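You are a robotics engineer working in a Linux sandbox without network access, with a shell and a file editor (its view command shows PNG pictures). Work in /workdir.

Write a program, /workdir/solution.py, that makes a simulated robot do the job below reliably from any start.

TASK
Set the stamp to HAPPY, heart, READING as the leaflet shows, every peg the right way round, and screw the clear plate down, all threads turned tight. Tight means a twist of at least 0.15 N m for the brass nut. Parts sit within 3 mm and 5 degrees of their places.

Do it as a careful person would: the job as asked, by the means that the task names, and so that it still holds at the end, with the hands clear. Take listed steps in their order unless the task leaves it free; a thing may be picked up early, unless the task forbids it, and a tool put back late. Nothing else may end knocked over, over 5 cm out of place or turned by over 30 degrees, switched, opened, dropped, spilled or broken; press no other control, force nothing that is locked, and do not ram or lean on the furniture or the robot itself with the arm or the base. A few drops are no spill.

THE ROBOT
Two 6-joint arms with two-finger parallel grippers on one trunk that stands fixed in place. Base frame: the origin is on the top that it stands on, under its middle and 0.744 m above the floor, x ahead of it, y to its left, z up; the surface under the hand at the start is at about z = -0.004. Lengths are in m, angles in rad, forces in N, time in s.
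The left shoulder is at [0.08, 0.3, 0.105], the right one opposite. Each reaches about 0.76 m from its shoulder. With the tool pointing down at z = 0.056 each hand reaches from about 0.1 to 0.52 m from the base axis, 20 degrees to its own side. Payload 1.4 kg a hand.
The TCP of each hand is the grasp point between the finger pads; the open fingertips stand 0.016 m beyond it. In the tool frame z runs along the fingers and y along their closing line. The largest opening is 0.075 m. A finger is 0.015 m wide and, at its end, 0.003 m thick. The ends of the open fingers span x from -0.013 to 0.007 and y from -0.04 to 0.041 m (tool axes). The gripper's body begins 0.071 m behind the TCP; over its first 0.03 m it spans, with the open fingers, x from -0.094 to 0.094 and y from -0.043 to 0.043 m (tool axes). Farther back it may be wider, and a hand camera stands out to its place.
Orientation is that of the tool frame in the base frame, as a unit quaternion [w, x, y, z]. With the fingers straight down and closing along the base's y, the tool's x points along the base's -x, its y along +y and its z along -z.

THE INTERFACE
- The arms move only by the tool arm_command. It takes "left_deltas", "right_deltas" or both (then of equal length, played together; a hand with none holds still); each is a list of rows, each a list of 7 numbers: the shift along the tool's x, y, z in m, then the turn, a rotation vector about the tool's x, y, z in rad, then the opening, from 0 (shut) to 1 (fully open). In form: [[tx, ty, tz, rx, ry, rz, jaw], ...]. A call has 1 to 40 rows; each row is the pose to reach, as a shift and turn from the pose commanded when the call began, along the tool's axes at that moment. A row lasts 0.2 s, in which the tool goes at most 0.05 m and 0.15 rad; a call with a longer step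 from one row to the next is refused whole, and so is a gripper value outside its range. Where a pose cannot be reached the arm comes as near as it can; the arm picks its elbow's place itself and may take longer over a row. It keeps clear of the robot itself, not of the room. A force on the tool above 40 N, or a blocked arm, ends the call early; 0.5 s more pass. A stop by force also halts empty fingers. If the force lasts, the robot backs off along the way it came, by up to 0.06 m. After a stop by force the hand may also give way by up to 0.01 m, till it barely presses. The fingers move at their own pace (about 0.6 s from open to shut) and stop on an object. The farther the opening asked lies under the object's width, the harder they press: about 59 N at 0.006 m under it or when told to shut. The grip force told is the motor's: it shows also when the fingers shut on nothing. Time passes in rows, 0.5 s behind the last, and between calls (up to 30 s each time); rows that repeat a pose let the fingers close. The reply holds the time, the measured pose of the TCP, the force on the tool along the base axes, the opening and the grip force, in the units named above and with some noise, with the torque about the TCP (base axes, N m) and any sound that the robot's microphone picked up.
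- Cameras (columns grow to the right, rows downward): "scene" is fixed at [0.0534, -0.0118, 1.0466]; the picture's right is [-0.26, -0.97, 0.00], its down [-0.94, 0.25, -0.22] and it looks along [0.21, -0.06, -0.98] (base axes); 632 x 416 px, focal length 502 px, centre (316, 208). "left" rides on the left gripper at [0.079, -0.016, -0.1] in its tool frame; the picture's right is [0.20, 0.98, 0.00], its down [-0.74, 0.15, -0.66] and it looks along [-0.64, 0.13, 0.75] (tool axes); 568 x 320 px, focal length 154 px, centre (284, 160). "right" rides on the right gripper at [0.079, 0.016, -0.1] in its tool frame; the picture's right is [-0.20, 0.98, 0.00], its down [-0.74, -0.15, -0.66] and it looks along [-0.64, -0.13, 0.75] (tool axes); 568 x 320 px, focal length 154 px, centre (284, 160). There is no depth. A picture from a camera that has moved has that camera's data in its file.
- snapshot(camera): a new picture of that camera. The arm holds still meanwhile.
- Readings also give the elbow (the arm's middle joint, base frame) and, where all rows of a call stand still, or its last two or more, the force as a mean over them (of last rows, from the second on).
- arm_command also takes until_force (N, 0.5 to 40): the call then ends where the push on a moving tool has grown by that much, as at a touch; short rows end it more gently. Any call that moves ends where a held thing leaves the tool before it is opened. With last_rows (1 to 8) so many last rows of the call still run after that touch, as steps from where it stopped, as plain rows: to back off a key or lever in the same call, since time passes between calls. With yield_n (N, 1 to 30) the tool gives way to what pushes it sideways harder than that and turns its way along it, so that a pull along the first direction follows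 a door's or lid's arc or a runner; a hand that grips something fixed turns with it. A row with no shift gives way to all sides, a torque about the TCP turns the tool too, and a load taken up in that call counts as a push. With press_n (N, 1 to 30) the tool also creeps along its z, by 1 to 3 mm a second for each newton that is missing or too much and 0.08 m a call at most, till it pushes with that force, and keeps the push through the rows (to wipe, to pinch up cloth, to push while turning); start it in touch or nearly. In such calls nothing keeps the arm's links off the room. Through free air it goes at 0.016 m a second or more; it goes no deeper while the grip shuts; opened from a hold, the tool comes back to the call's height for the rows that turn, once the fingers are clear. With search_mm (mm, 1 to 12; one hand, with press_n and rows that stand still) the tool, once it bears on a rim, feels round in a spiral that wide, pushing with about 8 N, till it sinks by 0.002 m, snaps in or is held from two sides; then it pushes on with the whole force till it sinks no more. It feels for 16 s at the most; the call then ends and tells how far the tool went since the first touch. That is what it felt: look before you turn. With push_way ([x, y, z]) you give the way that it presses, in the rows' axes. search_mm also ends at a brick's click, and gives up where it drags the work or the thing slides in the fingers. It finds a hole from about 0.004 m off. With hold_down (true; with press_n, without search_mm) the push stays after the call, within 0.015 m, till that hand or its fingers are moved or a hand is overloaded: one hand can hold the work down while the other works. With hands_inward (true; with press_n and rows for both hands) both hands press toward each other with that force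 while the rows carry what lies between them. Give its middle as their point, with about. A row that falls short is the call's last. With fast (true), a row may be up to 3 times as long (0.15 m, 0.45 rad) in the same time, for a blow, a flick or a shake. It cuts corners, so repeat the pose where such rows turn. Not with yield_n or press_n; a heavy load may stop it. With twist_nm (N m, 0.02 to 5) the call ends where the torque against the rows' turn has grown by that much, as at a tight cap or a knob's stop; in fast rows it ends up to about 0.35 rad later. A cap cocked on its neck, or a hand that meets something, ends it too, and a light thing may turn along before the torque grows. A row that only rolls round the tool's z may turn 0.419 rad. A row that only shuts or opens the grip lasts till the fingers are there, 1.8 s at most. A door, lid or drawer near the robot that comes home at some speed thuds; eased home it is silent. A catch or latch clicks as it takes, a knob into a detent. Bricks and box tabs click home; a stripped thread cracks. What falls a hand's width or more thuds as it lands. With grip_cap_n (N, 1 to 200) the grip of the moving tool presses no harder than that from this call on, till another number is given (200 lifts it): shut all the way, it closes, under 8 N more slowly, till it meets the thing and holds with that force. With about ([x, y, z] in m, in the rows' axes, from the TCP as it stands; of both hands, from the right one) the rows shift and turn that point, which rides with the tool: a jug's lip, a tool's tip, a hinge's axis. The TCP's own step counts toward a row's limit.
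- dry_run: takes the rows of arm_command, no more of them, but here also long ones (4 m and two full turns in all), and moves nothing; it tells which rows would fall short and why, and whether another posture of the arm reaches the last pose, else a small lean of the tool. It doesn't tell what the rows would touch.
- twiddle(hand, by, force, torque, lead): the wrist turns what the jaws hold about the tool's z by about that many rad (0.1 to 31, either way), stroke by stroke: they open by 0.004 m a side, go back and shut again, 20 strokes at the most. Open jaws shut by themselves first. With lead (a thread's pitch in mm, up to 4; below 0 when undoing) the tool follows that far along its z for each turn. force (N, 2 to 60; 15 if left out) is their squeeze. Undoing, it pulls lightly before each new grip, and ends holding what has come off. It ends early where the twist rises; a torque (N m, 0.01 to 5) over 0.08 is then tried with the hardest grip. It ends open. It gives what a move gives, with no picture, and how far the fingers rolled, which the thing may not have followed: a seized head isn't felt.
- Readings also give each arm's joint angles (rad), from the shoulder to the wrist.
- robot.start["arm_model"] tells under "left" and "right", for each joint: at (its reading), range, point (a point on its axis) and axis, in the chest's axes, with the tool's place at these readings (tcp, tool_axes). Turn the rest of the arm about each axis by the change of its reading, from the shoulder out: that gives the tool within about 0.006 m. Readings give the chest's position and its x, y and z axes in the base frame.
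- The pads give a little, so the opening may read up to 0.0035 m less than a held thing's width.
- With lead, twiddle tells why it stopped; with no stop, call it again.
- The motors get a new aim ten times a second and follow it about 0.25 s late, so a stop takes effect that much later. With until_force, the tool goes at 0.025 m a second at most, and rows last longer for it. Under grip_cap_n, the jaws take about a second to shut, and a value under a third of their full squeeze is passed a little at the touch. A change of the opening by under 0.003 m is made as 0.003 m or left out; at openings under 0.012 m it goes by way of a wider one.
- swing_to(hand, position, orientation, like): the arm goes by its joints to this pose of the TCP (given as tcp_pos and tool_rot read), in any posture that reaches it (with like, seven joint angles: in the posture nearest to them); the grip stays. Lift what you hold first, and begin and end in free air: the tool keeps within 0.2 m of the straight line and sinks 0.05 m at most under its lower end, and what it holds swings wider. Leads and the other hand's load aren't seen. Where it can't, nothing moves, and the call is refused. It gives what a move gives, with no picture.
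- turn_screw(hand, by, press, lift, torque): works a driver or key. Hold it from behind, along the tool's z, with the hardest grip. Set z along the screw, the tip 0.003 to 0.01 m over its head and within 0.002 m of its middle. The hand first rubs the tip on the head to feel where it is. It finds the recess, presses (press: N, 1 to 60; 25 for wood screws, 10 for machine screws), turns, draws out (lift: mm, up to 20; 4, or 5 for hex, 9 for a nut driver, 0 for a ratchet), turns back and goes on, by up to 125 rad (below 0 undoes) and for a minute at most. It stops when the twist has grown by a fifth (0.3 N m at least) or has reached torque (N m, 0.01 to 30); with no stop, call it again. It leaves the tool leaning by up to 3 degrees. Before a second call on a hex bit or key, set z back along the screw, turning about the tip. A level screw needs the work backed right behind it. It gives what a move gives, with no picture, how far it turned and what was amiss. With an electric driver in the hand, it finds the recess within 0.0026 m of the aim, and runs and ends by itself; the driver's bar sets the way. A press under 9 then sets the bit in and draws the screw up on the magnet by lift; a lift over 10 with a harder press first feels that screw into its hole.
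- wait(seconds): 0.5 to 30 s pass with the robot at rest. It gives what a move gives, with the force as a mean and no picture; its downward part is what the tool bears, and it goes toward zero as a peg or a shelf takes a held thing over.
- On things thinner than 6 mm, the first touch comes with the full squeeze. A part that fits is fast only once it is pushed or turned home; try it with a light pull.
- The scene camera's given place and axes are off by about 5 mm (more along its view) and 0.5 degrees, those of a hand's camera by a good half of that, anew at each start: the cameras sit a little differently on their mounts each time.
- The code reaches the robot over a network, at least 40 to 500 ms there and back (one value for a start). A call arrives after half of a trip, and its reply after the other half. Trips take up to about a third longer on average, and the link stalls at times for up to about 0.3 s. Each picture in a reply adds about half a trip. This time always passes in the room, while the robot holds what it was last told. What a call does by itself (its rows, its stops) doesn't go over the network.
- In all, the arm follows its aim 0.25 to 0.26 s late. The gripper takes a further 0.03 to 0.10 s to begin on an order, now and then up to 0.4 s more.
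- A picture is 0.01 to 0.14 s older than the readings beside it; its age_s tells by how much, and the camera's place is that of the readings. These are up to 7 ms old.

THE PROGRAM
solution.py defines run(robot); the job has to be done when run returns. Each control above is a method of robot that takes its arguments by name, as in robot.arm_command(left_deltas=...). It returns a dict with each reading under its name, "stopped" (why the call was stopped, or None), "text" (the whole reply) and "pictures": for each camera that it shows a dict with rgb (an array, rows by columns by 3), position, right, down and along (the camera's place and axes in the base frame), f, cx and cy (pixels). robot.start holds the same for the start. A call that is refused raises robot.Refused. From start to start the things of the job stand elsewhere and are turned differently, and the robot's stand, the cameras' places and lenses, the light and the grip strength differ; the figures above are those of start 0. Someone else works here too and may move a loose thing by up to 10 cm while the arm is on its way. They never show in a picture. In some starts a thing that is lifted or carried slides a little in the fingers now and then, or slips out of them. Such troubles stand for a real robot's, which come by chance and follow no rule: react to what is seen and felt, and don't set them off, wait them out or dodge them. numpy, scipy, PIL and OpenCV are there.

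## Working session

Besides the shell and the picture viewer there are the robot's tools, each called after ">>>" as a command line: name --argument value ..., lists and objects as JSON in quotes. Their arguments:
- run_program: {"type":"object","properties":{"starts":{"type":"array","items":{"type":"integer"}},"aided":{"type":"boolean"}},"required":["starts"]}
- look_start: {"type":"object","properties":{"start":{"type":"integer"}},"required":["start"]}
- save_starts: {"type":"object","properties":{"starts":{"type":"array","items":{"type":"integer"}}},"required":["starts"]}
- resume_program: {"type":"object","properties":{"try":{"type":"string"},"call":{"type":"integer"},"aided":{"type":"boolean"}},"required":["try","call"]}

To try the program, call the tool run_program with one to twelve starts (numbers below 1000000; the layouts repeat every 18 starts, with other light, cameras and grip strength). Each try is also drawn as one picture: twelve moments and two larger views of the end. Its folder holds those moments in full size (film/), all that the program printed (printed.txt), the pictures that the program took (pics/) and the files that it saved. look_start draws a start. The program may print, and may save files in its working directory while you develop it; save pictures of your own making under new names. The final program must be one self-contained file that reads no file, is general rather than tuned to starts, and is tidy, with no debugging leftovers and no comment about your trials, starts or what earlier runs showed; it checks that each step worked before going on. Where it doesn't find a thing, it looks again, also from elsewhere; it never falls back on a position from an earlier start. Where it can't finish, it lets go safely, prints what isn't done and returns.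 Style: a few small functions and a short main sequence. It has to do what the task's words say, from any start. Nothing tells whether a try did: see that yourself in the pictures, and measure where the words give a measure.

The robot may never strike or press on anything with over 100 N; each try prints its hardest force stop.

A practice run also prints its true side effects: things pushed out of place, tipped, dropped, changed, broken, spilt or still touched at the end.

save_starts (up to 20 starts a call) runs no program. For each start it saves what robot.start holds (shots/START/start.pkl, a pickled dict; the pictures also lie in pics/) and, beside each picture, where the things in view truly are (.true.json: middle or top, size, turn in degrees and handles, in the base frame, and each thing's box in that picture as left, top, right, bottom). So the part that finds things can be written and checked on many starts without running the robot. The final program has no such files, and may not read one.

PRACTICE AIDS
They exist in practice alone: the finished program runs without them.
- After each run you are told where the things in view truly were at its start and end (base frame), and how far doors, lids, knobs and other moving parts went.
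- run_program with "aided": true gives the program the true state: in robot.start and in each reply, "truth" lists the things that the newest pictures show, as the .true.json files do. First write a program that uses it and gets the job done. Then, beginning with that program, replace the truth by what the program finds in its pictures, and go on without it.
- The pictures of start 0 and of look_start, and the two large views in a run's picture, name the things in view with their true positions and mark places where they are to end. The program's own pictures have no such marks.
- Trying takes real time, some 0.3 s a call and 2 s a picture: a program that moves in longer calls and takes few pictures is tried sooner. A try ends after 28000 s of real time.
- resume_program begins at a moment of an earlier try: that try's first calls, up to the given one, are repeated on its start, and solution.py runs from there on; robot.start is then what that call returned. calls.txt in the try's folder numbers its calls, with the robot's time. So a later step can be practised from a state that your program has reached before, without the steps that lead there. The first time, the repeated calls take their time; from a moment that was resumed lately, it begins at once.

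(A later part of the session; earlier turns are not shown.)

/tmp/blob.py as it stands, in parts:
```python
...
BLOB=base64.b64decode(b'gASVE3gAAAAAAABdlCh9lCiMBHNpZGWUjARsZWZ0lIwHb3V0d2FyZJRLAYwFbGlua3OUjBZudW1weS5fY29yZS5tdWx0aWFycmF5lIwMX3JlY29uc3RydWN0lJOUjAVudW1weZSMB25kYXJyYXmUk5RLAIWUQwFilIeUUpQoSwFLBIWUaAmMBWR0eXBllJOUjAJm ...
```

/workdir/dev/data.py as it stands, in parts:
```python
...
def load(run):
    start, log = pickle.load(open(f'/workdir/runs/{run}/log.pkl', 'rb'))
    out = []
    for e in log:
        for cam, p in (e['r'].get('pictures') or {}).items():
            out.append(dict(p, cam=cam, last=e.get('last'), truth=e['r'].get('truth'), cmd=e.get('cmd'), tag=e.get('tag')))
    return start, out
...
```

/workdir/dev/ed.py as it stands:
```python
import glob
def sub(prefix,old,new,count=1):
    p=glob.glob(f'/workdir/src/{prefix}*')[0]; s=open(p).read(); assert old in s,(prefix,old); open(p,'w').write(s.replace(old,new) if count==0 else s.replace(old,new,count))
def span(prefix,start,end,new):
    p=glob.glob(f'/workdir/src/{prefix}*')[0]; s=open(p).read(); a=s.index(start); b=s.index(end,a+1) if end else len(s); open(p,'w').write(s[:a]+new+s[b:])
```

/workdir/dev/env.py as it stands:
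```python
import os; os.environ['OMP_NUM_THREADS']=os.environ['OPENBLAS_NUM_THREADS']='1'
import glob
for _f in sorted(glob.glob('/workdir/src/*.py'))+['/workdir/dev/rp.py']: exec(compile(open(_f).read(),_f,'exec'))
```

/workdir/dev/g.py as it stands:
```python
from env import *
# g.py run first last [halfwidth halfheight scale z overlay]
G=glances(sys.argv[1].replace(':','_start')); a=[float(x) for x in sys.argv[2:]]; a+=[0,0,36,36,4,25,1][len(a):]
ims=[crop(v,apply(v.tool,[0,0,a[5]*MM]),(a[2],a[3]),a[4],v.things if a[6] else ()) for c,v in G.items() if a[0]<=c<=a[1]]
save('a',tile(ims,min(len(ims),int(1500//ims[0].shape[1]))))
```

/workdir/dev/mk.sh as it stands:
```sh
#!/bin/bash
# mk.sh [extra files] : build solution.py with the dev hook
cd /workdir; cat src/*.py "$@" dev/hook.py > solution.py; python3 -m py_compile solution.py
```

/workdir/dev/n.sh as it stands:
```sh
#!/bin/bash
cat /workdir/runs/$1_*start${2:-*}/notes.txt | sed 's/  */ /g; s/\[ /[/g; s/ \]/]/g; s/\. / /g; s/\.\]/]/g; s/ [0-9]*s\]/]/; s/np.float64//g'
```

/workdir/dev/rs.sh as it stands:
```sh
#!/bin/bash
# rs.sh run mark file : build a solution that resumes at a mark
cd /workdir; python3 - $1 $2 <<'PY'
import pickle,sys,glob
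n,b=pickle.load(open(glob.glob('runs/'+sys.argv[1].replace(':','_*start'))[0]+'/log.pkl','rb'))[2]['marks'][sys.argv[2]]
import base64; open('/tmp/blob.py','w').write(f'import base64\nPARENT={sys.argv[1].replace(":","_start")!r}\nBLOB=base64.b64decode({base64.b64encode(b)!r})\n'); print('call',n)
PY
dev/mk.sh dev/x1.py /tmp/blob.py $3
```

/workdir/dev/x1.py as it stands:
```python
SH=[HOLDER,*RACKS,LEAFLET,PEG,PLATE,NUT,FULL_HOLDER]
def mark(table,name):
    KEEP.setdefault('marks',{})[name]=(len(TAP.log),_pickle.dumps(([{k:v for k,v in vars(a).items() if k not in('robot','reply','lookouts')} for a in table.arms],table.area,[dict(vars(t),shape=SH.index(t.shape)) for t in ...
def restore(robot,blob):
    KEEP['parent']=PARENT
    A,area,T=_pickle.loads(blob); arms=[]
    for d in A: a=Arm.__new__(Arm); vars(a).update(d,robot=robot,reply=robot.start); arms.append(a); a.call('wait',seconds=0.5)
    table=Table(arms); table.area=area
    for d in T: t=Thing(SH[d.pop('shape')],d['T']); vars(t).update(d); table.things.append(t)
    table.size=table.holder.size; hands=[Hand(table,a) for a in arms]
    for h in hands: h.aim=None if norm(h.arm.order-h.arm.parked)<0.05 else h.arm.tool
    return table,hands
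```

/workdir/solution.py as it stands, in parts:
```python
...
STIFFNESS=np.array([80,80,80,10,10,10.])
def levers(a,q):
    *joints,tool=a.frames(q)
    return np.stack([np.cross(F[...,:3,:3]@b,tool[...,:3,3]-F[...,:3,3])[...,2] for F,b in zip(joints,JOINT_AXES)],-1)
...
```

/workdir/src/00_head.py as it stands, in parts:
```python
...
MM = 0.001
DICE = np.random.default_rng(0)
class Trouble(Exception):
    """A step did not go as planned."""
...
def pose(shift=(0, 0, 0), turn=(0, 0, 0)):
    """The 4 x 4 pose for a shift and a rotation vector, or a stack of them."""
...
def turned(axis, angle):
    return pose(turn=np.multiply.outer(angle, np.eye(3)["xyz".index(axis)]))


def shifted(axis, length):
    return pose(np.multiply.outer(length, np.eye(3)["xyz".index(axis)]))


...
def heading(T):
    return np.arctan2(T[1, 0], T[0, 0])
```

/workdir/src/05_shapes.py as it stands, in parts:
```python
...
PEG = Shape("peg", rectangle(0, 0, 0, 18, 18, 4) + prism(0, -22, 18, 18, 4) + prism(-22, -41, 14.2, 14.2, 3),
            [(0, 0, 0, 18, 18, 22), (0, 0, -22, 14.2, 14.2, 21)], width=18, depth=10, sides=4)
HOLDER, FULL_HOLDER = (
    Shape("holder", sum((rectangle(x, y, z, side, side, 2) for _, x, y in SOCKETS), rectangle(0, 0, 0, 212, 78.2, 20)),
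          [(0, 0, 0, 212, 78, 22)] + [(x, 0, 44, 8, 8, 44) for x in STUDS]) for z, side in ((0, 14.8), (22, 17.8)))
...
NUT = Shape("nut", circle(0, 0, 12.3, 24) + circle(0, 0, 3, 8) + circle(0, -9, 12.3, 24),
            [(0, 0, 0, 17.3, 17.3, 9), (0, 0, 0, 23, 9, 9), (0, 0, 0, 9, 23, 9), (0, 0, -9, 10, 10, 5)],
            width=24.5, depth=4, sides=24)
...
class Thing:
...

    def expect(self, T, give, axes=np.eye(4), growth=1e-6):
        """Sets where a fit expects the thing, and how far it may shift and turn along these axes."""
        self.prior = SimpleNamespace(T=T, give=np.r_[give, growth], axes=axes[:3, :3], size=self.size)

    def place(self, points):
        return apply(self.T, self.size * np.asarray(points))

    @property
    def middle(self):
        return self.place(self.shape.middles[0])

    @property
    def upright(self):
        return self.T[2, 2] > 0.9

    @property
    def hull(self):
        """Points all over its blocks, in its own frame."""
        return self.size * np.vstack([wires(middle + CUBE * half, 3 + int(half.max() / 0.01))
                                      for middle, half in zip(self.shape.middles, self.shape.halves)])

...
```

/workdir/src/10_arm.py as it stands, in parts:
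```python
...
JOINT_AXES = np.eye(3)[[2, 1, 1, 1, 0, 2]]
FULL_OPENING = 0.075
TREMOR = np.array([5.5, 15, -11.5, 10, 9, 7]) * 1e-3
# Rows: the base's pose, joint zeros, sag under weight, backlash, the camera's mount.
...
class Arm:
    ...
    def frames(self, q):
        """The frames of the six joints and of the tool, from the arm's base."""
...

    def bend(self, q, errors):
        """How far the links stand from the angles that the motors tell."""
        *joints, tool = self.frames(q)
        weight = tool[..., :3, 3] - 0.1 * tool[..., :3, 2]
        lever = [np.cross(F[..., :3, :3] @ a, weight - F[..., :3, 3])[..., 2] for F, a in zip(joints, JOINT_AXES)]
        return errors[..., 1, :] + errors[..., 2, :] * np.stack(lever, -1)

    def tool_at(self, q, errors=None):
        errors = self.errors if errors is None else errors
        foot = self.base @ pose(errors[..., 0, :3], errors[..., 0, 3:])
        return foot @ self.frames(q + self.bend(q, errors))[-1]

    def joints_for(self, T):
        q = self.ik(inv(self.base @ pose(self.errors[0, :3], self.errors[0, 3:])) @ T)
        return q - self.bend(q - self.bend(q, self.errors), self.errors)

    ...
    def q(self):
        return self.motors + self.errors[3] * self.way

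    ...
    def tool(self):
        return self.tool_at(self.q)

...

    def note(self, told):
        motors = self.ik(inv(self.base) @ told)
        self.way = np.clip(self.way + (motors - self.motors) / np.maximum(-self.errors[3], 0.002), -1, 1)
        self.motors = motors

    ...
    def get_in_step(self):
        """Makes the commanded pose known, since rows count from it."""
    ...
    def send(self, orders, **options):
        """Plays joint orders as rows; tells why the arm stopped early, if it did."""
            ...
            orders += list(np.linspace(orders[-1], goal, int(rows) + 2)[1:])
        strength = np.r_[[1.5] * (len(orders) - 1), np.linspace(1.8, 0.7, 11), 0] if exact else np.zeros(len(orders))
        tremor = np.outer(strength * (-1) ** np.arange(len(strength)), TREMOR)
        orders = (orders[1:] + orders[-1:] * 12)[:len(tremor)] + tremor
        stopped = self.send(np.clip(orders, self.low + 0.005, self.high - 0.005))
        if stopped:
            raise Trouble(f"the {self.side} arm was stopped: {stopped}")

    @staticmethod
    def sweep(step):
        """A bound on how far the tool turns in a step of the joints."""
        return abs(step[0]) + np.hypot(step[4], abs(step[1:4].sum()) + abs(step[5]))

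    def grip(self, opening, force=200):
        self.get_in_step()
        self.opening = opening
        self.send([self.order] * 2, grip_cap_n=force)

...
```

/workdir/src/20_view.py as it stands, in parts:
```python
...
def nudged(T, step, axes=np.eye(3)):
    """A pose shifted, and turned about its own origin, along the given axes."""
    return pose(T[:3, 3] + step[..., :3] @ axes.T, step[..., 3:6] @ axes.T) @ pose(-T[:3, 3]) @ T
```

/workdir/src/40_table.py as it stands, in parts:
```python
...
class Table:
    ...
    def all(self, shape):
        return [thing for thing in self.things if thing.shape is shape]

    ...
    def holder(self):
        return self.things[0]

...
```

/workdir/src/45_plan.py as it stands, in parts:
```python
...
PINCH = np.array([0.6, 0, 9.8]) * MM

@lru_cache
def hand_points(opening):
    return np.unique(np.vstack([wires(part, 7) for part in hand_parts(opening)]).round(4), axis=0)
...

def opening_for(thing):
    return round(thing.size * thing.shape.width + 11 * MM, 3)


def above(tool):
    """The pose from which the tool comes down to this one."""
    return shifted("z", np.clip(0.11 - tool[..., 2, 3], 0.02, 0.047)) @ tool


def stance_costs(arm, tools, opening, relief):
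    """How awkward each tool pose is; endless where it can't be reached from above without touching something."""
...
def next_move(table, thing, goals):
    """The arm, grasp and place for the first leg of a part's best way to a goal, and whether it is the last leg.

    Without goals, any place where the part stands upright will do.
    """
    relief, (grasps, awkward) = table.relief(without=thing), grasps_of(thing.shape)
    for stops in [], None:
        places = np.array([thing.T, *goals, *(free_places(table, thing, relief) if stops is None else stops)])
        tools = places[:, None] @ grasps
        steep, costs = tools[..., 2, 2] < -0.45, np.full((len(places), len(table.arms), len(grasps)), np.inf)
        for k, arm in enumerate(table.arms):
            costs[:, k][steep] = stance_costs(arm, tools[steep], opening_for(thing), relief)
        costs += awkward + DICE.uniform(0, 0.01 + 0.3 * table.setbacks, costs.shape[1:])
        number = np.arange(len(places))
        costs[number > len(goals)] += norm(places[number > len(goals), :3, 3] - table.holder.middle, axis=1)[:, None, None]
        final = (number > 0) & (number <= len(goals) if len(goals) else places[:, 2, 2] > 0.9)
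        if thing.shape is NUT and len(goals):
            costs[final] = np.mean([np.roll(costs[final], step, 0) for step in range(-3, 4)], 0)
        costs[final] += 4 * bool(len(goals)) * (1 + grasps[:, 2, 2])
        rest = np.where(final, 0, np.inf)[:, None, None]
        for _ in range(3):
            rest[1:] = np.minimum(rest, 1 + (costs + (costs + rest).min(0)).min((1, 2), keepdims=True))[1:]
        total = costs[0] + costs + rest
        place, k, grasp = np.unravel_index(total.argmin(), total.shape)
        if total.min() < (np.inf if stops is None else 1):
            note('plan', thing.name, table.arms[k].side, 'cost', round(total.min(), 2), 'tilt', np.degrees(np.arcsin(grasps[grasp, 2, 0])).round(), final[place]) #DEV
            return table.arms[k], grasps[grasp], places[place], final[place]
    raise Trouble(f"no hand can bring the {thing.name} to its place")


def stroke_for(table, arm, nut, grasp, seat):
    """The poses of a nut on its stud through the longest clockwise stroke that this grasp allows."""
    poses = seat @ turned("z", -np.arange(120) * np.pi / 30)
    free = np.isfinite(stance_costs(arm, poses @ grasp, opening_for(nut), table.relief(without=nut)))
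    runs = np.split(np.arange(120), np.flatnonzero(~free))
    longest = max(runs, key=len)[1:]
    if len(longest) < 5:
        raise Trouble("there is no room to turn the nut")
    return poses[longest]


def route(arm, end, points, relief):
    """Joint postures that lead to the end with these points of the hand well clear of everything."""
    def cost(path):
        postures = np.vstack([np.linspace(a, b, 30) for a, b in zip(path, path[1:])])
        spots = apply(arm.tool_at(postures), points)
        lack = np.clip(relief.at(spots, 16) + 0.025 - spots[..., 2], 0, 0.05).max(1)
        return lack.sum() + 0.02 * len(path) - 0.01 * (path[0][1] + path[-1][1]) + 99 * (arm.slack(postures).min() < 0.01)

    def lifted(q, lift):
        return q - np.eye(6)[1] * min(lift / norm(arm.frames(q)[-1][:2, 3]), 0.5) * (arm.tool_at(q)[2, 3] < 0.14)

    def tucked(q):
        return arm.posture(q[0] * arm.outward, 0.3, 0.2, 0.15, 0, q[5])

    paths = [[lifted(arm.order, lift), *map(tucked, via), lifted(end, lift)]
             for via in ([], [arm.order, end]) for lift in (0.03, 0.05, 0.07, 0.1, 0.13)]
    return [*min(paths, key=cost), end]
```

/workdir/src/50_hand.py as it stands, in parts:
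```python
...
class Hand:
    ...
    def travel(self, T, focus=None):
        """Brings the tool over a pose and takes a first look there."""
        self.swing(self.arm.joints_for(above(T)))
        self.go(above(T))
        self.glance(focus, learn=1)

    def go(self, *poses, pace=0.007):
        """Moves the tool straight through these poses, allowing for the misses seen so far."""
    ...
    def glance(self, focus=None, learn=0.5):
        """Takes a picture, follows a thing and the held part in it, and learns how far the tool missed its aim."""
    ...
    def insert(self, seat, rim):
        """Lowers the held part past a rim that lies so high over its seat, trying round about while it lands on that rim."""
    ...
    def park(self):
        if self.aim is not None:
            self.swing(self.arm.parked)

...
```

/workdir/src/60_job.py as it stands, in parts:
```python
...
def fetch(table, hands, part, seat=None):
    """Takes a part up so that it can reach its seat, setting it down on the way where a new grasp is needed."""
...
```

>>> resume_program --try "017_start1" --call 582

```text
start 1: the program ran to its end; ended at 1858 s after 144 calls; force stops 0; side effects: stamp nut0 is still touched; picture: runs/023_start1/film.png
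truly, at the start (base frame, m): stamp holder middle [0.286, 0.042, 0.025], turned 180.0 degrees; letter a peg middle [0.347, 0.283, 0.02], turned -89.0 degrees; letter a peg middle [0.348, 0.244, 0.02], turned -89.0 degrees; letter d peg middle [0.304, 0.282, 0.02], turned -89.0 degrees; letter e peg middle [0.336, 0.145, 0.002], turned 113.0 degrees; letter g peg middle [0.306, 0.204, 0.02], turned -89.0 degrees; letter h peg middle [0.261, 0.281, 0.02], turned -89.0 degrees; letter i peg middle [0.181, 0.207, 0.014], turned -88.0 degrees; letter n peg middle [0.385, -0.131, 0.014], turned -76.0 degrees; letter p peg middle [0.381, -0.298, 0.02], turned -77.0 degrees; letter p peg middle [0.318, -0.178, 0.02], turned -88.0 degrees; letter r peg middle [0.319, -0.217, 0.02], turned -88.0 degrees; letter y peg middle [0.24, -0.255, 0.02], turned -125.0 degrees; heart peg middle [0.224, -0.212, 0.02], turned 25.0 degrees; press plate middle [0.418, 0.31, 0.014], turned -95.0 degrees; brass nut middle [0.238, -0.352, 0.006], turned -119.0 degrees
truly, at the end (base frame, m): stamp holder middle [0.282, 0.042, 0.025], turned 180.0 degrees; letter a peg middle [0.311, 0.024, 0.016], turned 180.0 degrees; letter a peg middle [0.302, 0.059, 0.016], turned 180.0 degrees; letter d peg middle [0.282, 0.059, 0.016], turned 180.0 degrees; letter e peg middle [0.321, 0.059, 0.016], turned 180.0 degrees; letter g peg middle [0.223, 0.06, 0.016], turned 180.0 degrees; letter h peg middle [0.331, 0.024, 0.016], turned 180.0 degrees; letter i peg middle [0.262, 0.06, 0.016], turned 0.0 degrees; letter n peg middle [0.243, 0.06, 0.016], turned -1.0 degrees; letter p peg middle [0.272, 0.024, 0.016], turned -180.0 degrees; letter p peg middle [0.292, 0.024, 0.016], turned 180.0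 degrees; letter r peg middle [0.341, 0.059, 0.016], turned -180.0 degrees; letter y peg middle [0.252, 0.024, 0.016], turned 179.0 degrees; heart peg middle [0.233, 0.025, 0.016], turned 180.0 degrees; press plate middle [0.282, 0.042, 0.051], turned 180.0 degrees; brass nut middle [0.197, 0.042, 0.05], turned -53.0 degrees
in [-0.2, -3.4, -1.6] 0.0 3 [0.1 0.6 3.9] 0.1 H [ 0.1 -0. ] -0.1
0.0 [-0.8, -2.8, 4.9] 0.03 16 [-1.4 -0.2  0.1] 2.2 H [-0.4  0.4] -0.1
0.20 [-0.1, 4.2, 6.3] 0.07 12 [-2.7  1.  -1.9] 1.0 H [-0.4  0.4] -0.2
0.40 [0.0, 3.1, 6.7] 0.05 11 [0.2 0.1 1.5] 1.2 H [-0.6  0.6] 0.8
1.0 [-1.4, -1.6, 4.8] 0.04 10 [-1.5  0.3  1.7] 2.4 H [-1.2 -2.6] -0.1
1.20 [0.3, 2.6, 6.5] 0.06 9 [-0.4  0.2  1.6] 1.0 H [-1.4 -2.2] -0.1
1.40 [0.2, -0.1, 4.6] 0.09 3 [0.2 0.4 1.8] 0.8 H [-1.5 -1.9] 0.3
2.0 [-0.7, -1.8, 4.8] 0.04 10 [-0.4 -0.6  3.1] 1.3 H [-1.4 -2.3] -0.1
2.20 [0.4, 2.6, 7.6] 0.03 11 [-0.6 -0.2  2.1] 1.0 H [-1.4 -2.2] -0.1
2.40 [1.2, 2.9, 6.0] 0.02 11 [-0.1  0.2  1.5] 1.4 H [-1.6 -1.4] 0.8
3.0 [-0.7, -1.7, 5.6] 0.05 14 [-2.5 -0.5  1.5] 1.8 H [-2.3 -1.4] 0.2
3.20 [0.1, 0.2, 6.6] 0.04 14 [-3.   0.7  0.1] 0.4 H [-2.3 -1.5] 0.2
3.40 [1.8, 2.4, 7.8] 0.04 7 [-0.9  1.1  1.9] 0.9 H [-2.4 -1.2] 0.7
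4.0 [-1.3, -1.0, 7.4] 0.04 10 [-2.1 -0.5  0.9] 1.6 H [-3.  -1.2] 0.0
4.20 [0.9, 3.1, 6.8] 0.07 12 [-2.   0.1  0.6] 0.8 H [-3.1 -1.2] -0.0
4.40 [0.5, 3.2, 6.3] 0.08 8 [-0.2  1.4 -0. ] 1.0 H [-3.1 -1.1] 0.2
5.0 [-0.3, -1.3, 4.3] 0.09 13 [-1.8 -1.3  0.2] 1.2 H [-2.6 -1. ] 0.3
5.20 [0.7, 2.7, 7.2] 0.05 11 [-2.2 -0.2 -0.1] 1.1 H [-2.6 -0.8] 0.4
5.40 [1.3, 2.6, 7.3] 0.08 8 [-0.3  1.5 -0.8] 1.2 H [-2.4 -0.8] 0.5
6.0 [-0.7, -2.3, 5.6] 0.01 15 [-1.4  0.1  0.1] 1.2 H [-2.8 -0.6] 0.2
6.20 [-0.8, 1.1, 7.8] 0.03 13 [-2.3  0.6 -2. ] 0.4 H [-2.7 -0.9] 0.0
6.40 [1.7, 1.5, 7.6] 0.03 5 [-0.2  1.1 -1.5] 0.7 H [-2.7 -0.6] 0.4
7.0 [1.0, 2.2, 6.3] 0.06 13 [-0.8 -0.7 -1.3] 1.3 H [-2.7 -0.3] -0.2
7.20 [0.6, 1.1, 5.4] -0.02 8 [-1.3 -0.  -1.5] 1.1 H [-2.7 -0.2] -0.2
7.40 [-0.2, 0.8, 3.2] 0.0 14 [ 1.2  1.9 -2.8] 1.4 H [-2.5  0.4] 0.2
8.0 [-0.3, -1.3, 5.5] 0.03 9 [-1.5  0.  -2.9] 2.7 H [-3.2 -2. ] -0.5
8.20 [2.8, 4.7, 7.3] 0.04 13 [-1.2  0.5 -1.9] 1.0 H [-3.1 -1.8] -0.4
8.40 [1.3, 2.5, 5.9] 0.06 8 [ 0.4  1.  -2. ] 0.6 H [-3.1 -1.6] 0.1
```

View /workdir/runs/023_start1/film.png

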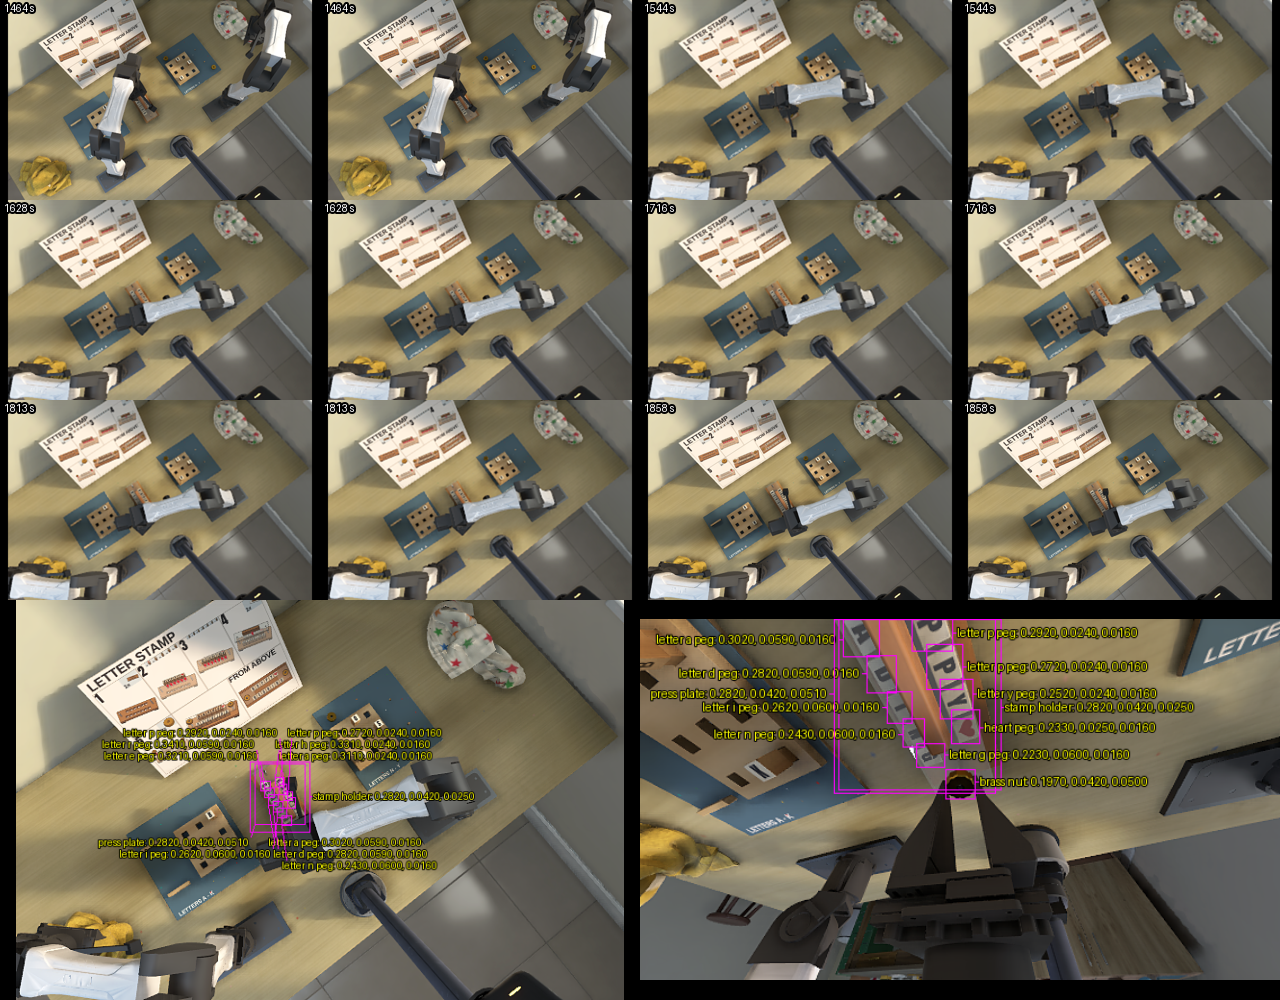

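```bash
cd /workdir && python3 - <<'E'
import json,glob
for s in 1,19:
  for f in glob.glob(f'shots/{s}/pics/*scene*.true.json'):
    for t in json.load(open(f))['things']:
        if 'peg' not in t['name'] or ' h ' in t['name']: print(t)
E
tail -5 runs/023_start1/calls.txt; cd dev; python3 g.py '023*' 0 999 40 30 3 10 0
```

```text
{'name': 'stamp holder', 'centre': [0.286, 0.042, 0.025], 'size': [0.202, 0.075, 0.063], 'yaw': 180.0, 'tilt': 0, 'foot_top_z': [-0.007, 0.056], 'box': [243, 167, 315, 255]}
{'name': 'letter h peg', 'centre': [0.261, 0.281, 0.02], 'size': [0.017, 0.017, 0.041], 'yaw': -89.0, 'tilt': 0, 'foot_top_z': [-0.001, 0.04], 'box': [187, 270, 200, 280]}
{'name': 'press plate', 'centre': [0.418, 0.31, 0.014], 'size': [0.198, 0.055, 0.029], 'yaw': -95.0, 'tilt': 0, 'foot_top_z': [-0.001, 0.028], 'box': [124, 196, 195, 249]}
{'name': 'brass nut', 'centre': [0.238, -0.352, 0.006], 'size': [0.025, 0.025, 0.014], 'yaw': -119.0, 'tilt': 0, 'foot_top_z': [-0.001, 0.013], 'box': [422, 135, 433, 145]}
{'name': 'stamp holder', 'centre': [0.286, 0.042, 0.025], 'size': [0.202, 0.075, 0.063], 'yaw': 180.0, 'tilt': 0, 'foot_top_z': [-0.007, 0.056], 'box': [254, 172, 309, 284]}
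{'name': 'letter h peg', 'centre': [0.261, 0.281, 0.02], 'size': [0.017, 0.017, 0.041], 'yaw': -89.0, 'tilt': 0, 'foot_top_z': [-0.001, 0.04], 'box': [142, 251, 157, 265]}
{'name': 'press plate', 'centre': [0.418, 0.31, 0.014], 'size': [0.198, 0.055, 0.029], 'yaw': -95.0, 'tilt': 0, 'foot_top_z': [-0.001, 0.028], 'box': [79, 167, 184, 201]}
{'name': 'brass nut', 'centre': [0.238, -0.352, 0.006], 'size': [0.025, 0.025, 0.014], 'yaw': -119.0, 'tilt': 0, 'foot_top_z': [-0.001, 0.013], 'box': [487, 212, 502, 225]}
722 1840.7 s arm_command
723 1849.3 s arm_command
724 1856.8 s arm_command
725 1856.9 s snapshot
726 1858.3 s arm_command
```

View /workdir/v/a.png

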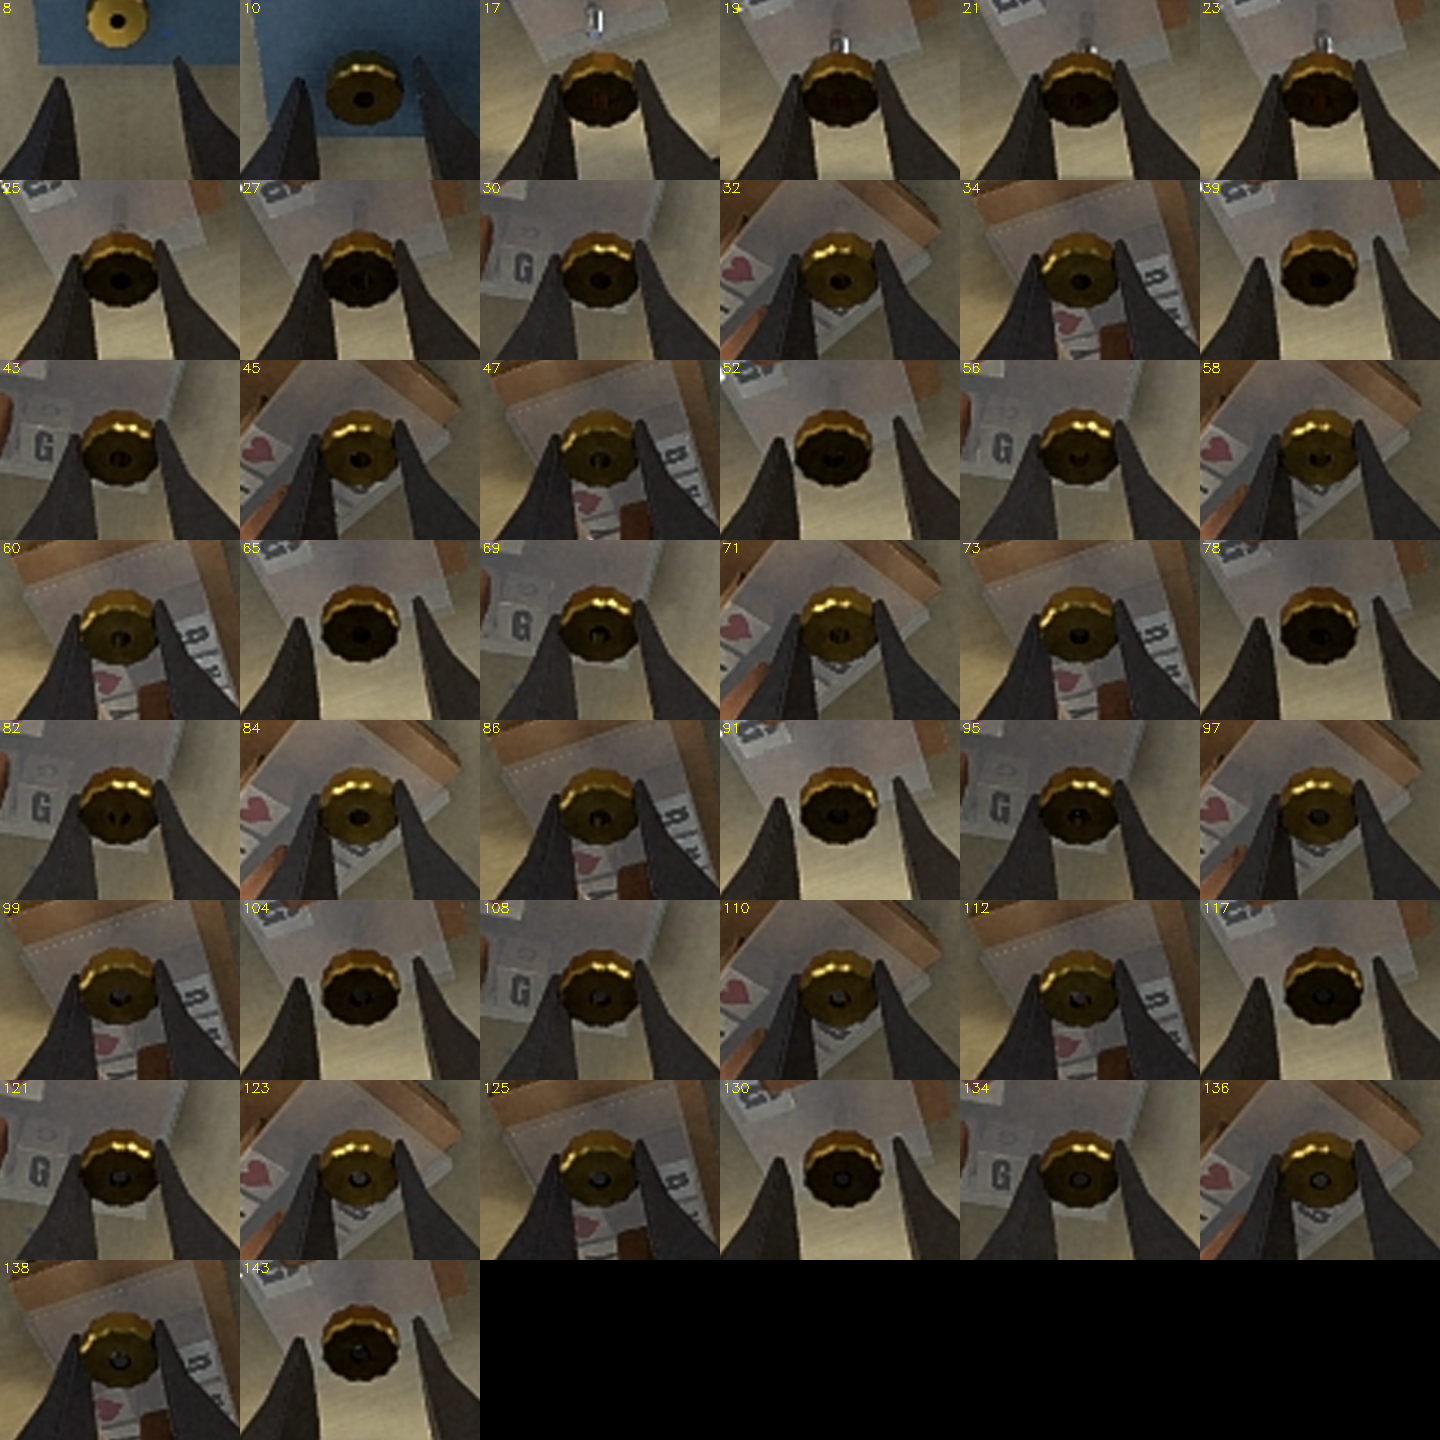

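```bash
cd /workdir/dev && python3 - <<'E'
from ed import *
sub('10','TREMOR = np.array','STIFFNESS = np.repeat([80, 10], 3)\nTREMOR = np.array')
span('10','    def bend(self','    def tool_at','''    def levers(self, q, back=0):
        """The torque on each joint from an upward push on the tool, so far behind its grasp point."""
        *joints, tool = self.frames(q)
        point = tool[..., :3, 3] - back * tool[..., :3, 2]
        return np.stack([np.cross(F[..., :3, :3] @ a, point - F[..., :3, 3])[..., 2] for F, a in zip(joints, JOINT_AXES)], -1)

    def bend(self, q, errors):
        """How far the links stand from the angles that the motors tell."""
        return errors[..., 1, :] + errors[..., 2, :] * self.levers(q, 0.1)

''')
sub('10','''    def note(self, told):''','''    @property
    def twist(self):
        """The torque that resists a clockwise turn about the vertical."""
        return self.reply[self.side + "_ft_torque"][2]

    def note(self, told):''')
sub('10','''    @staticmethod
    def sweep''','''    def bearing_down(self, path, force):
        """Orders that lead the soft joints along a path, against their friction and with this downward push."""
        return path - force * self.levers(path) / STIFFNESS + abs(TREMOR) * np.tanh(np.gradient(path, axis=0) / 0.001)

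    @staticmethod
    def sweep''')
sub('45','''        if thing.shape is NUT and len(goals):
            costs[final] = np.mean([np.roll(costs[final], step, 0) for step in range(-3, 4)], 0)
''','')
span('45','def stroke_for','def route','''def best_stroke(table, nut):
    """The arm, the first grasp and the angle for the best clockwise stroke on a nut that sits on its stud."""
    relief, strokes, step = table.relief(without=nut), [], np.pi / 30
    for arm, tilt in product(table.arms, np.radians([0, -6, 6, -12, 12, -18, 18])):
        grasps = grasp_on(NUT, -step * np.arange(120), tilt)
        costs = stance_costs(arm, nut.T @ grasps, opening_for(nut), relief)
        for run in np.split(np.arange(120), np.flatnonzero(~np.isfinite(costs))):
            run = run[max(2, (len(run) - 32) // 2):-1][:33]
            if len(run) > 2:
                strokes.append((np.log(len(run)) - 8 * abs(tilt), arm, grasps[run[0]], step * (len(run) - 1)))
    if not strokes:
        raise Trouble("there is no room to turn the nut")
    return max(strokes, key=lambda stroke: stroke[0] + DICE.uniform(0, 0.2 * table.setbacks))[1:]


''')
span('45','@lru_cache\ndef grasps_of','def opening_for','''def grasp_on(shape, side, tilt):
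    return shifted("z", -shape.depth) @ turned("z", side) @ turned("y", np.pi + tilt) @ pose(-PINCH)


@lru_cache
def grasps_of(shape):
    """Tool poses in a part's frame, each with a cost for its awkwardness."""
    tilts = np.radians(np.arange(-120, 121, 15) if shape is PEG else [-40, -25, -12, 0, 12, 25] + [40] * (shape is NUT))
    side, tilt, back = np.transpose(list(product(range(shape.sides), tilts, (0, 4 * MM))))
    return grasp_on(shape, side * 2 * np.pi / shape.sides, tilt) @ shifted("z", -back), 0.1 * abs(tilt) + 40 * back


''')
E
cat > x3.py <<'E'
def extra(r): return [l for l in r['text'].split('\n') if l[:4] not in ('left', 'righ', 'ches','cloc')]
def run(robot):
    table,hands=restore(robot,BLOB); table.holder.shape=FULL_HOLDER
    nut=table.all(NUT)[0]
    hand,seat=fetch(table,hands,nut,(88.5,0,44,24)); H=table.holder
    hand.insert(seat,14*MM*table.size); H0=H.T.copy()
    nut.seated=True; hand.held=None; hand.arm.grip(opening_for(nut)); hand.go(above(hand.aim))
    a,grasp,angle=best_stroke(table,nut); print(a.side,angle)
    hand,other=sorted(hands,key=lambda hand: hand.arm is not a); other.park()
    a.opening=opening_for(nut); hand.travel(nut.T@grasp,H)
    def show(w,learn=0):
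        print(w,a.reply[a.side+'_force'],a.twist,round((a.order-a.motors)[5]*1000),*extra(a.reply),end=' '); hand.glance(H,learn)
        D=inv(nut.T)@hand.view.tool@inv(grasp)
        print((D[:3,3]*1000).round(1),round(np.degrees(heading(D)),1),'H',((H.T-H0)[:2,3]*1000).round(1),np.degrees(heading(inv(H0)@H.T)).round(1))
    path=lambda A:a.joints_for(np.array([nudged(T,hand.bias) for T in nut.T@turned('z',-A)@grasp]))
    for stroke in range(16):
        hand.go(shifted('z',0.002)@nut.T@grasp); hand.glance(H); a.grip(0,40)
        A=np.arange(0,angle,0.06); q=path(A); orders=a.bearing_down(q,6)
        a.send(np.linspace(a.order,orders[0],4)); tw=[]
        for i in range(1,len(A),6):
            stopped=a.send(orders[i:i+6],twist_nm=0.1); tw.append(round(100*a.twist))
            if stopped or a.twist>0.17: break
        else:
            print(stroke,tw)
            a.send(np.linspace(a.order,q[-1],4)); a.grip(opening_for(nut))
            hand.go(*(shifted('z',0.008)@nut.T@turned('z',-np.linspace(angle,0,20))@grasp))
            continue
        break
    show((stroke,tw))
    for press,limit in (6,.1),(6,.1),(6,.15),(12,.2),(12,.25),(12,.3),(6,.3),(6,.4),(12,.5):
        a.in_step=False; a.get_in_step()
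        at=-heading(inv(nut.T)@a.tool@inv(grasp)); q=path(at+np.arange(0,0.2,0.012)); orders=a.bearing_down(q,press)
        a.send(np.linspace(a.order,orders[0],5)); t0=a.twist
        a.send(orders[1:],twist_nm=limit); show((press,limit,t0))
E
cd ..; dev/rs.sh 017:1 plate dev/x3.py
```

```text
call 582
```

>>> resume_program --try "017_start1" --call 582

```text
start 1: the program ran to its end; ended at 2347 s after 372 calls; force stops 0; side effects: stamp lid is still touched; picture: runs/024_start1/film.png
truly, at the start (base frame, m): stamp holder middle [0.286, 0.042, 0.025], turned 180.0 degrees; letter a peg middle [0.347, 0.283, 0.02], turned -89.0 degrees; letter a peg middle [0.348, 0.244, 0.02], turned -89.0 degrees; letter d peg middle [0.304, 0.282, 0.02], turned -89.0 degrees; letter e peg middle [0.336, 0.145, 0.002], turned 113.0 degrees; letter g peg middle [0.306, 0.204, 0.02], turned -89.0 degrees; letter h peg middle [0.261, 0.281, 0.02], turned -89.0 degrees; letter i peg middle [0.181, 0.207, 0.014], turned -88.0 degrees; letter n peg middle [0.385, -0.131, 0.014], turned -76.0 degrees; letter p peg middle [0.381, -0.298, 0.02], turned -77.0 degrees; letter p peg middle [0.318, -0.178, 0.02], turned -88.0 degrees; letter r peg middle [0.319, -0.217, 0.02], turned -88.0 degrees; letter y peg middle [0.24, -0.255, 0.02], turned -125.0 degrees; heart peg middle [0.224, -0.212, 0.02], turned 25.0 degrees; press plate middle [0.418, 0.31, 0.014], turned -95.0 degrees; brass nut middle [0.238, -0.352, 0.006], turned -119.0 degrees
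truly, at the end (base frame, m): stamp holder middle [0.285, 0.039, 0.025], turned 180.0 degrees; letter a peg middle [0.315, 0.022, 0.016], turned 180.0 degrees; letter a peg middle [0.305, 0.057, 0.016], turned 180.0 degrees; letter d peg middle [0.285, 0.057, 0.016], turned 180.0 degrees; letter e peg middle [0.325, 0.057, 0.016], turned 180.0 degrees; letter g peg middle [0.227, 0.057, 0.016], turned -180.0 degrees; letter h peg middle [0.334, 0.022, 0.016], turned -180.0 degrees; letter i peg middle [0.266, 0.057, 0.016], turned 1.0 degrees; letter n peg middle [0.246, 0.057, 0.016], turned 0.0 degrees; letter p peg middle [0.275, 0.022, 0.016], turned -179.0 degrees; letter p peg middle [0.295, 0.022, 0.016], turned 180.0 degrees; letter r peg middle [0.344, 0.057, 0.016], turned -179.0 degrees; letter y peg middle [0.256, 0.022, 0.016], turned -180.0 degrees; heart peg middle [0.236, 0.021, 0.016], turned -180.0 degrees; press plate middle [0.26, -0.017, 0.057], turned 138.0 degrees; brass nut middle [0.201, 0.04, 0.046], turned 33.0 degrees
left 3.3510321638291125
0 [3, 4, 6, 1, 6, 7, 3, 8, 3, 2]
1 [8, 7, 6, 2, 7, 5, 6, 5, 1, 8]
2 [3, 4, -1, 5, 7, 6, 4, 5, 6, 4]
3 [4, 9, 7, 6, 4, 0, 6, 3, 5, 6]
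4 [4, 8, 3, 5, 4, 6, 5, 4, 4, 4]
5 [8, 7, 4, 5, 5, 4, 7, 6, 2, 4]
6 [6, 7, 5, 5, 4, 8, 2, 7, 4, 3]
7 [5, 5, 2, 5, 3, 4, 4, 2, 5, 5]
8 [6, 2, 4, 7, 3, 1, 5, 6, 5, 4]
9 [7, 3, 5, 5, 4, -3, 5, 0, 2, 4]
10 [6, 3, 5, 2, 0, 2, 4, 8, 6, 5]
11 [8, 5, 7, 1, 4, 3, 3, 5, 8, 3]
12 [7, 1, 3, 6, 4, 6, 3, 4, 6, 6]
13 [6, 6, -1, 3, 1, 5, -3, 6, 0, 5]
14 [7, 7, 4, 10, 0, 4, 2, -1, 7, 6]
15 [7, 5, 9, 5, 2, 1, 5, 7, 10, 7]
(15, [7, 5, 9, 5, 2, 1, 5, 7, 10, 7]) [-0.4, 0.8, 0.0] 0.03 -7 [-1.2 -0.   6.4] -0.1 H [-0.  2.] 2.3
(6, 0.1, 0.11) [-0.3, 2.7, 6.9] 0.15 7 [-7.8 -2.7 -0.3] -12.8 H [0.3 1.6] 1.9
(6, 0.1, 0.1) [-2.2, 3.2, 4.7] 0.24 17 [-3.8 -2.6  3.3] -24.7 H [ 1.2 -1. ] -0.3
(6, 0.15, 0.21) [-0.8, 4.2, 3.8] 0.05 6 [-4.5 -0.9  4.1] -37.8 H [ 1.7 -0.9] -0.4
(12, 0.2, 0.05) [-0.7, 3.8, 8.2] 0.12 6 [-5.8  2.6  1.5] -50.4 H [ 2.3 -1.3] -0.5
(12, 0.25, 0.06) [-0.9, 2.6, 7.7] 0.08 7 [-3.3  5.7 -2.8] -63.2 H [ 1.7 -3.1] -0.3
(12, 0.3, 0.03) [-1.4, 2.4, 8.2] 0.08 18 [-4.7  4.4 -5. ] -76.3 H [ 1.7 -2.8] 0.0
(6, 0.3, 0.03) [-1.2, 2.3, 1.6] 0.03 12 [-3.   1.7 -5.4] -88.9 H [ 1.6 -2.4] -0.1
(6, 0.4, 0.04) [-0.8, 1.0, 1.5] 0.02 13 [-3.6  0.7 -6.2] -101.8 H [ 1.5 -2.4] -0.2
(12, 0.5, 0.1) [-1.2, 1.4, 7.4] 0.08 20 [-6.7  0.3 -7.2] -113.7 H [ 1.4 -2.5] -0.4
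```

```bash
cd /workdir/dev; python3 g.py '024*' 15 999 62 45 2 25 0; ./n.sh 024 | grep -v miss | head -60 | cut -c1-110
```

```text
[2] plan nut right cost 0.0 tilt 0.0 True
[8] see nut [0.78, 0.75] [0 -0] 0.0
[10] see nut [0.69, 0.66] [0 -0] 0.0
[11] grip 0.0231 0.02333877486500198 38.9
[17] see holder [0.61, 0.57] [0 0.1] 0.2
[17] held 0.45 [-0.3 -0.4 0] [-1 -1 -1] 0.0231
[19] see holder [0.65, 0.61] [0.1 0] 0.0
[19] held 0.42 [-0.6 -0.9 0.1] [1 0 -0] 0.0231
[21] see holder [0.67, 0.63] [0.1 0] 0.0
[21] held 0.57 [-0.5 -0.1 -0] [-1 1 1] 0.0231
[21] PECK nut 0 [-0.3 -0.4] -7.3 [0 0.1 0.3] [-0.4, 0.5, -0.3]
[31] see holder [0.58, 0.54] [-0.1 0.2] 0.4
[33] see holder [0.6, 0.55] [-0.2 0.2] 0.2
[52] see holder [0.63, 0.6] [-0.2 0.1] 0.5
[71] see holder [0.6, 0.58] [-0.1 -0] 0.2
[90] see holder [0.6, 0.56] [-0.1 0.2] 0.3
[109] see holder [0.61, 0.57] [-0 0.1] 0.2
[128] see holder [0.61, 0.57] [-0 0.2] 0.0
[147] see holder [0.6, 0.56] [-0 -0.1] 0.1
[166] see holder [0.59, 0.55] [0 0.3] 0.2
[185] see holder [0.64, 0.6] [-0 0.3] 0.1
[204] see holder [0.58, 0.54] [0.1 0.3] 0.2
[223] see holder [0.59, 0.57] [-0 0.3] 0.0
[242] see holder [0.62, 0.59] [0.1 0.2] 0.0
[261] see holder [0.59, 0.56] [0.1 0.2] 0.0
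[280] see holder [0.65, 0.62] [0.1 0.1] 0.1
[299] see holder [0.61, 0.58] [0.1 0.1] 0.2
[318] see holder [0.58, 0.54] [0.1 -0.2] 0.0
[336] see holder [0.42, 0.38] [0.2 -0.6] 0.1
[340] see holder [0.46, 0.42] [0.3 -0.4] 0.4
[344] see holder [0.52, 0.49] [0.2 -0.2] 0.8
[344] see holder [0.54, 0.5] [0.6 -1.6] 1.1
[344] see holder [0.54, 0.49] [0.2 -0.7] 0.3
[348] see holder [0.6, 0.56] [0.5 0.1] 0.1
[352] see holder [0.48, 0.44] [0.7 -0.3] 0.1
[356] see holder [0.39, 0.42] [0.7 -1.5] 0.8
[356] see holder [0.54, 0.49] [-1.3 -0.4] 0.9
[356] see holder [0.53, 0.49] [-0.1 0.1] 0.1
[360] see holder [0.49, 0.45] [0 0.3] 0.4
[364] see holder [0.56, 0.52] [-0.1 0.4] 0.2
[368] see holder [0.55, 0.51] [-0.1 0] 0.1
[372] see holder [0.67, 0.63] [-0.1 -0.1] 0.2
[372] cpu 10
```

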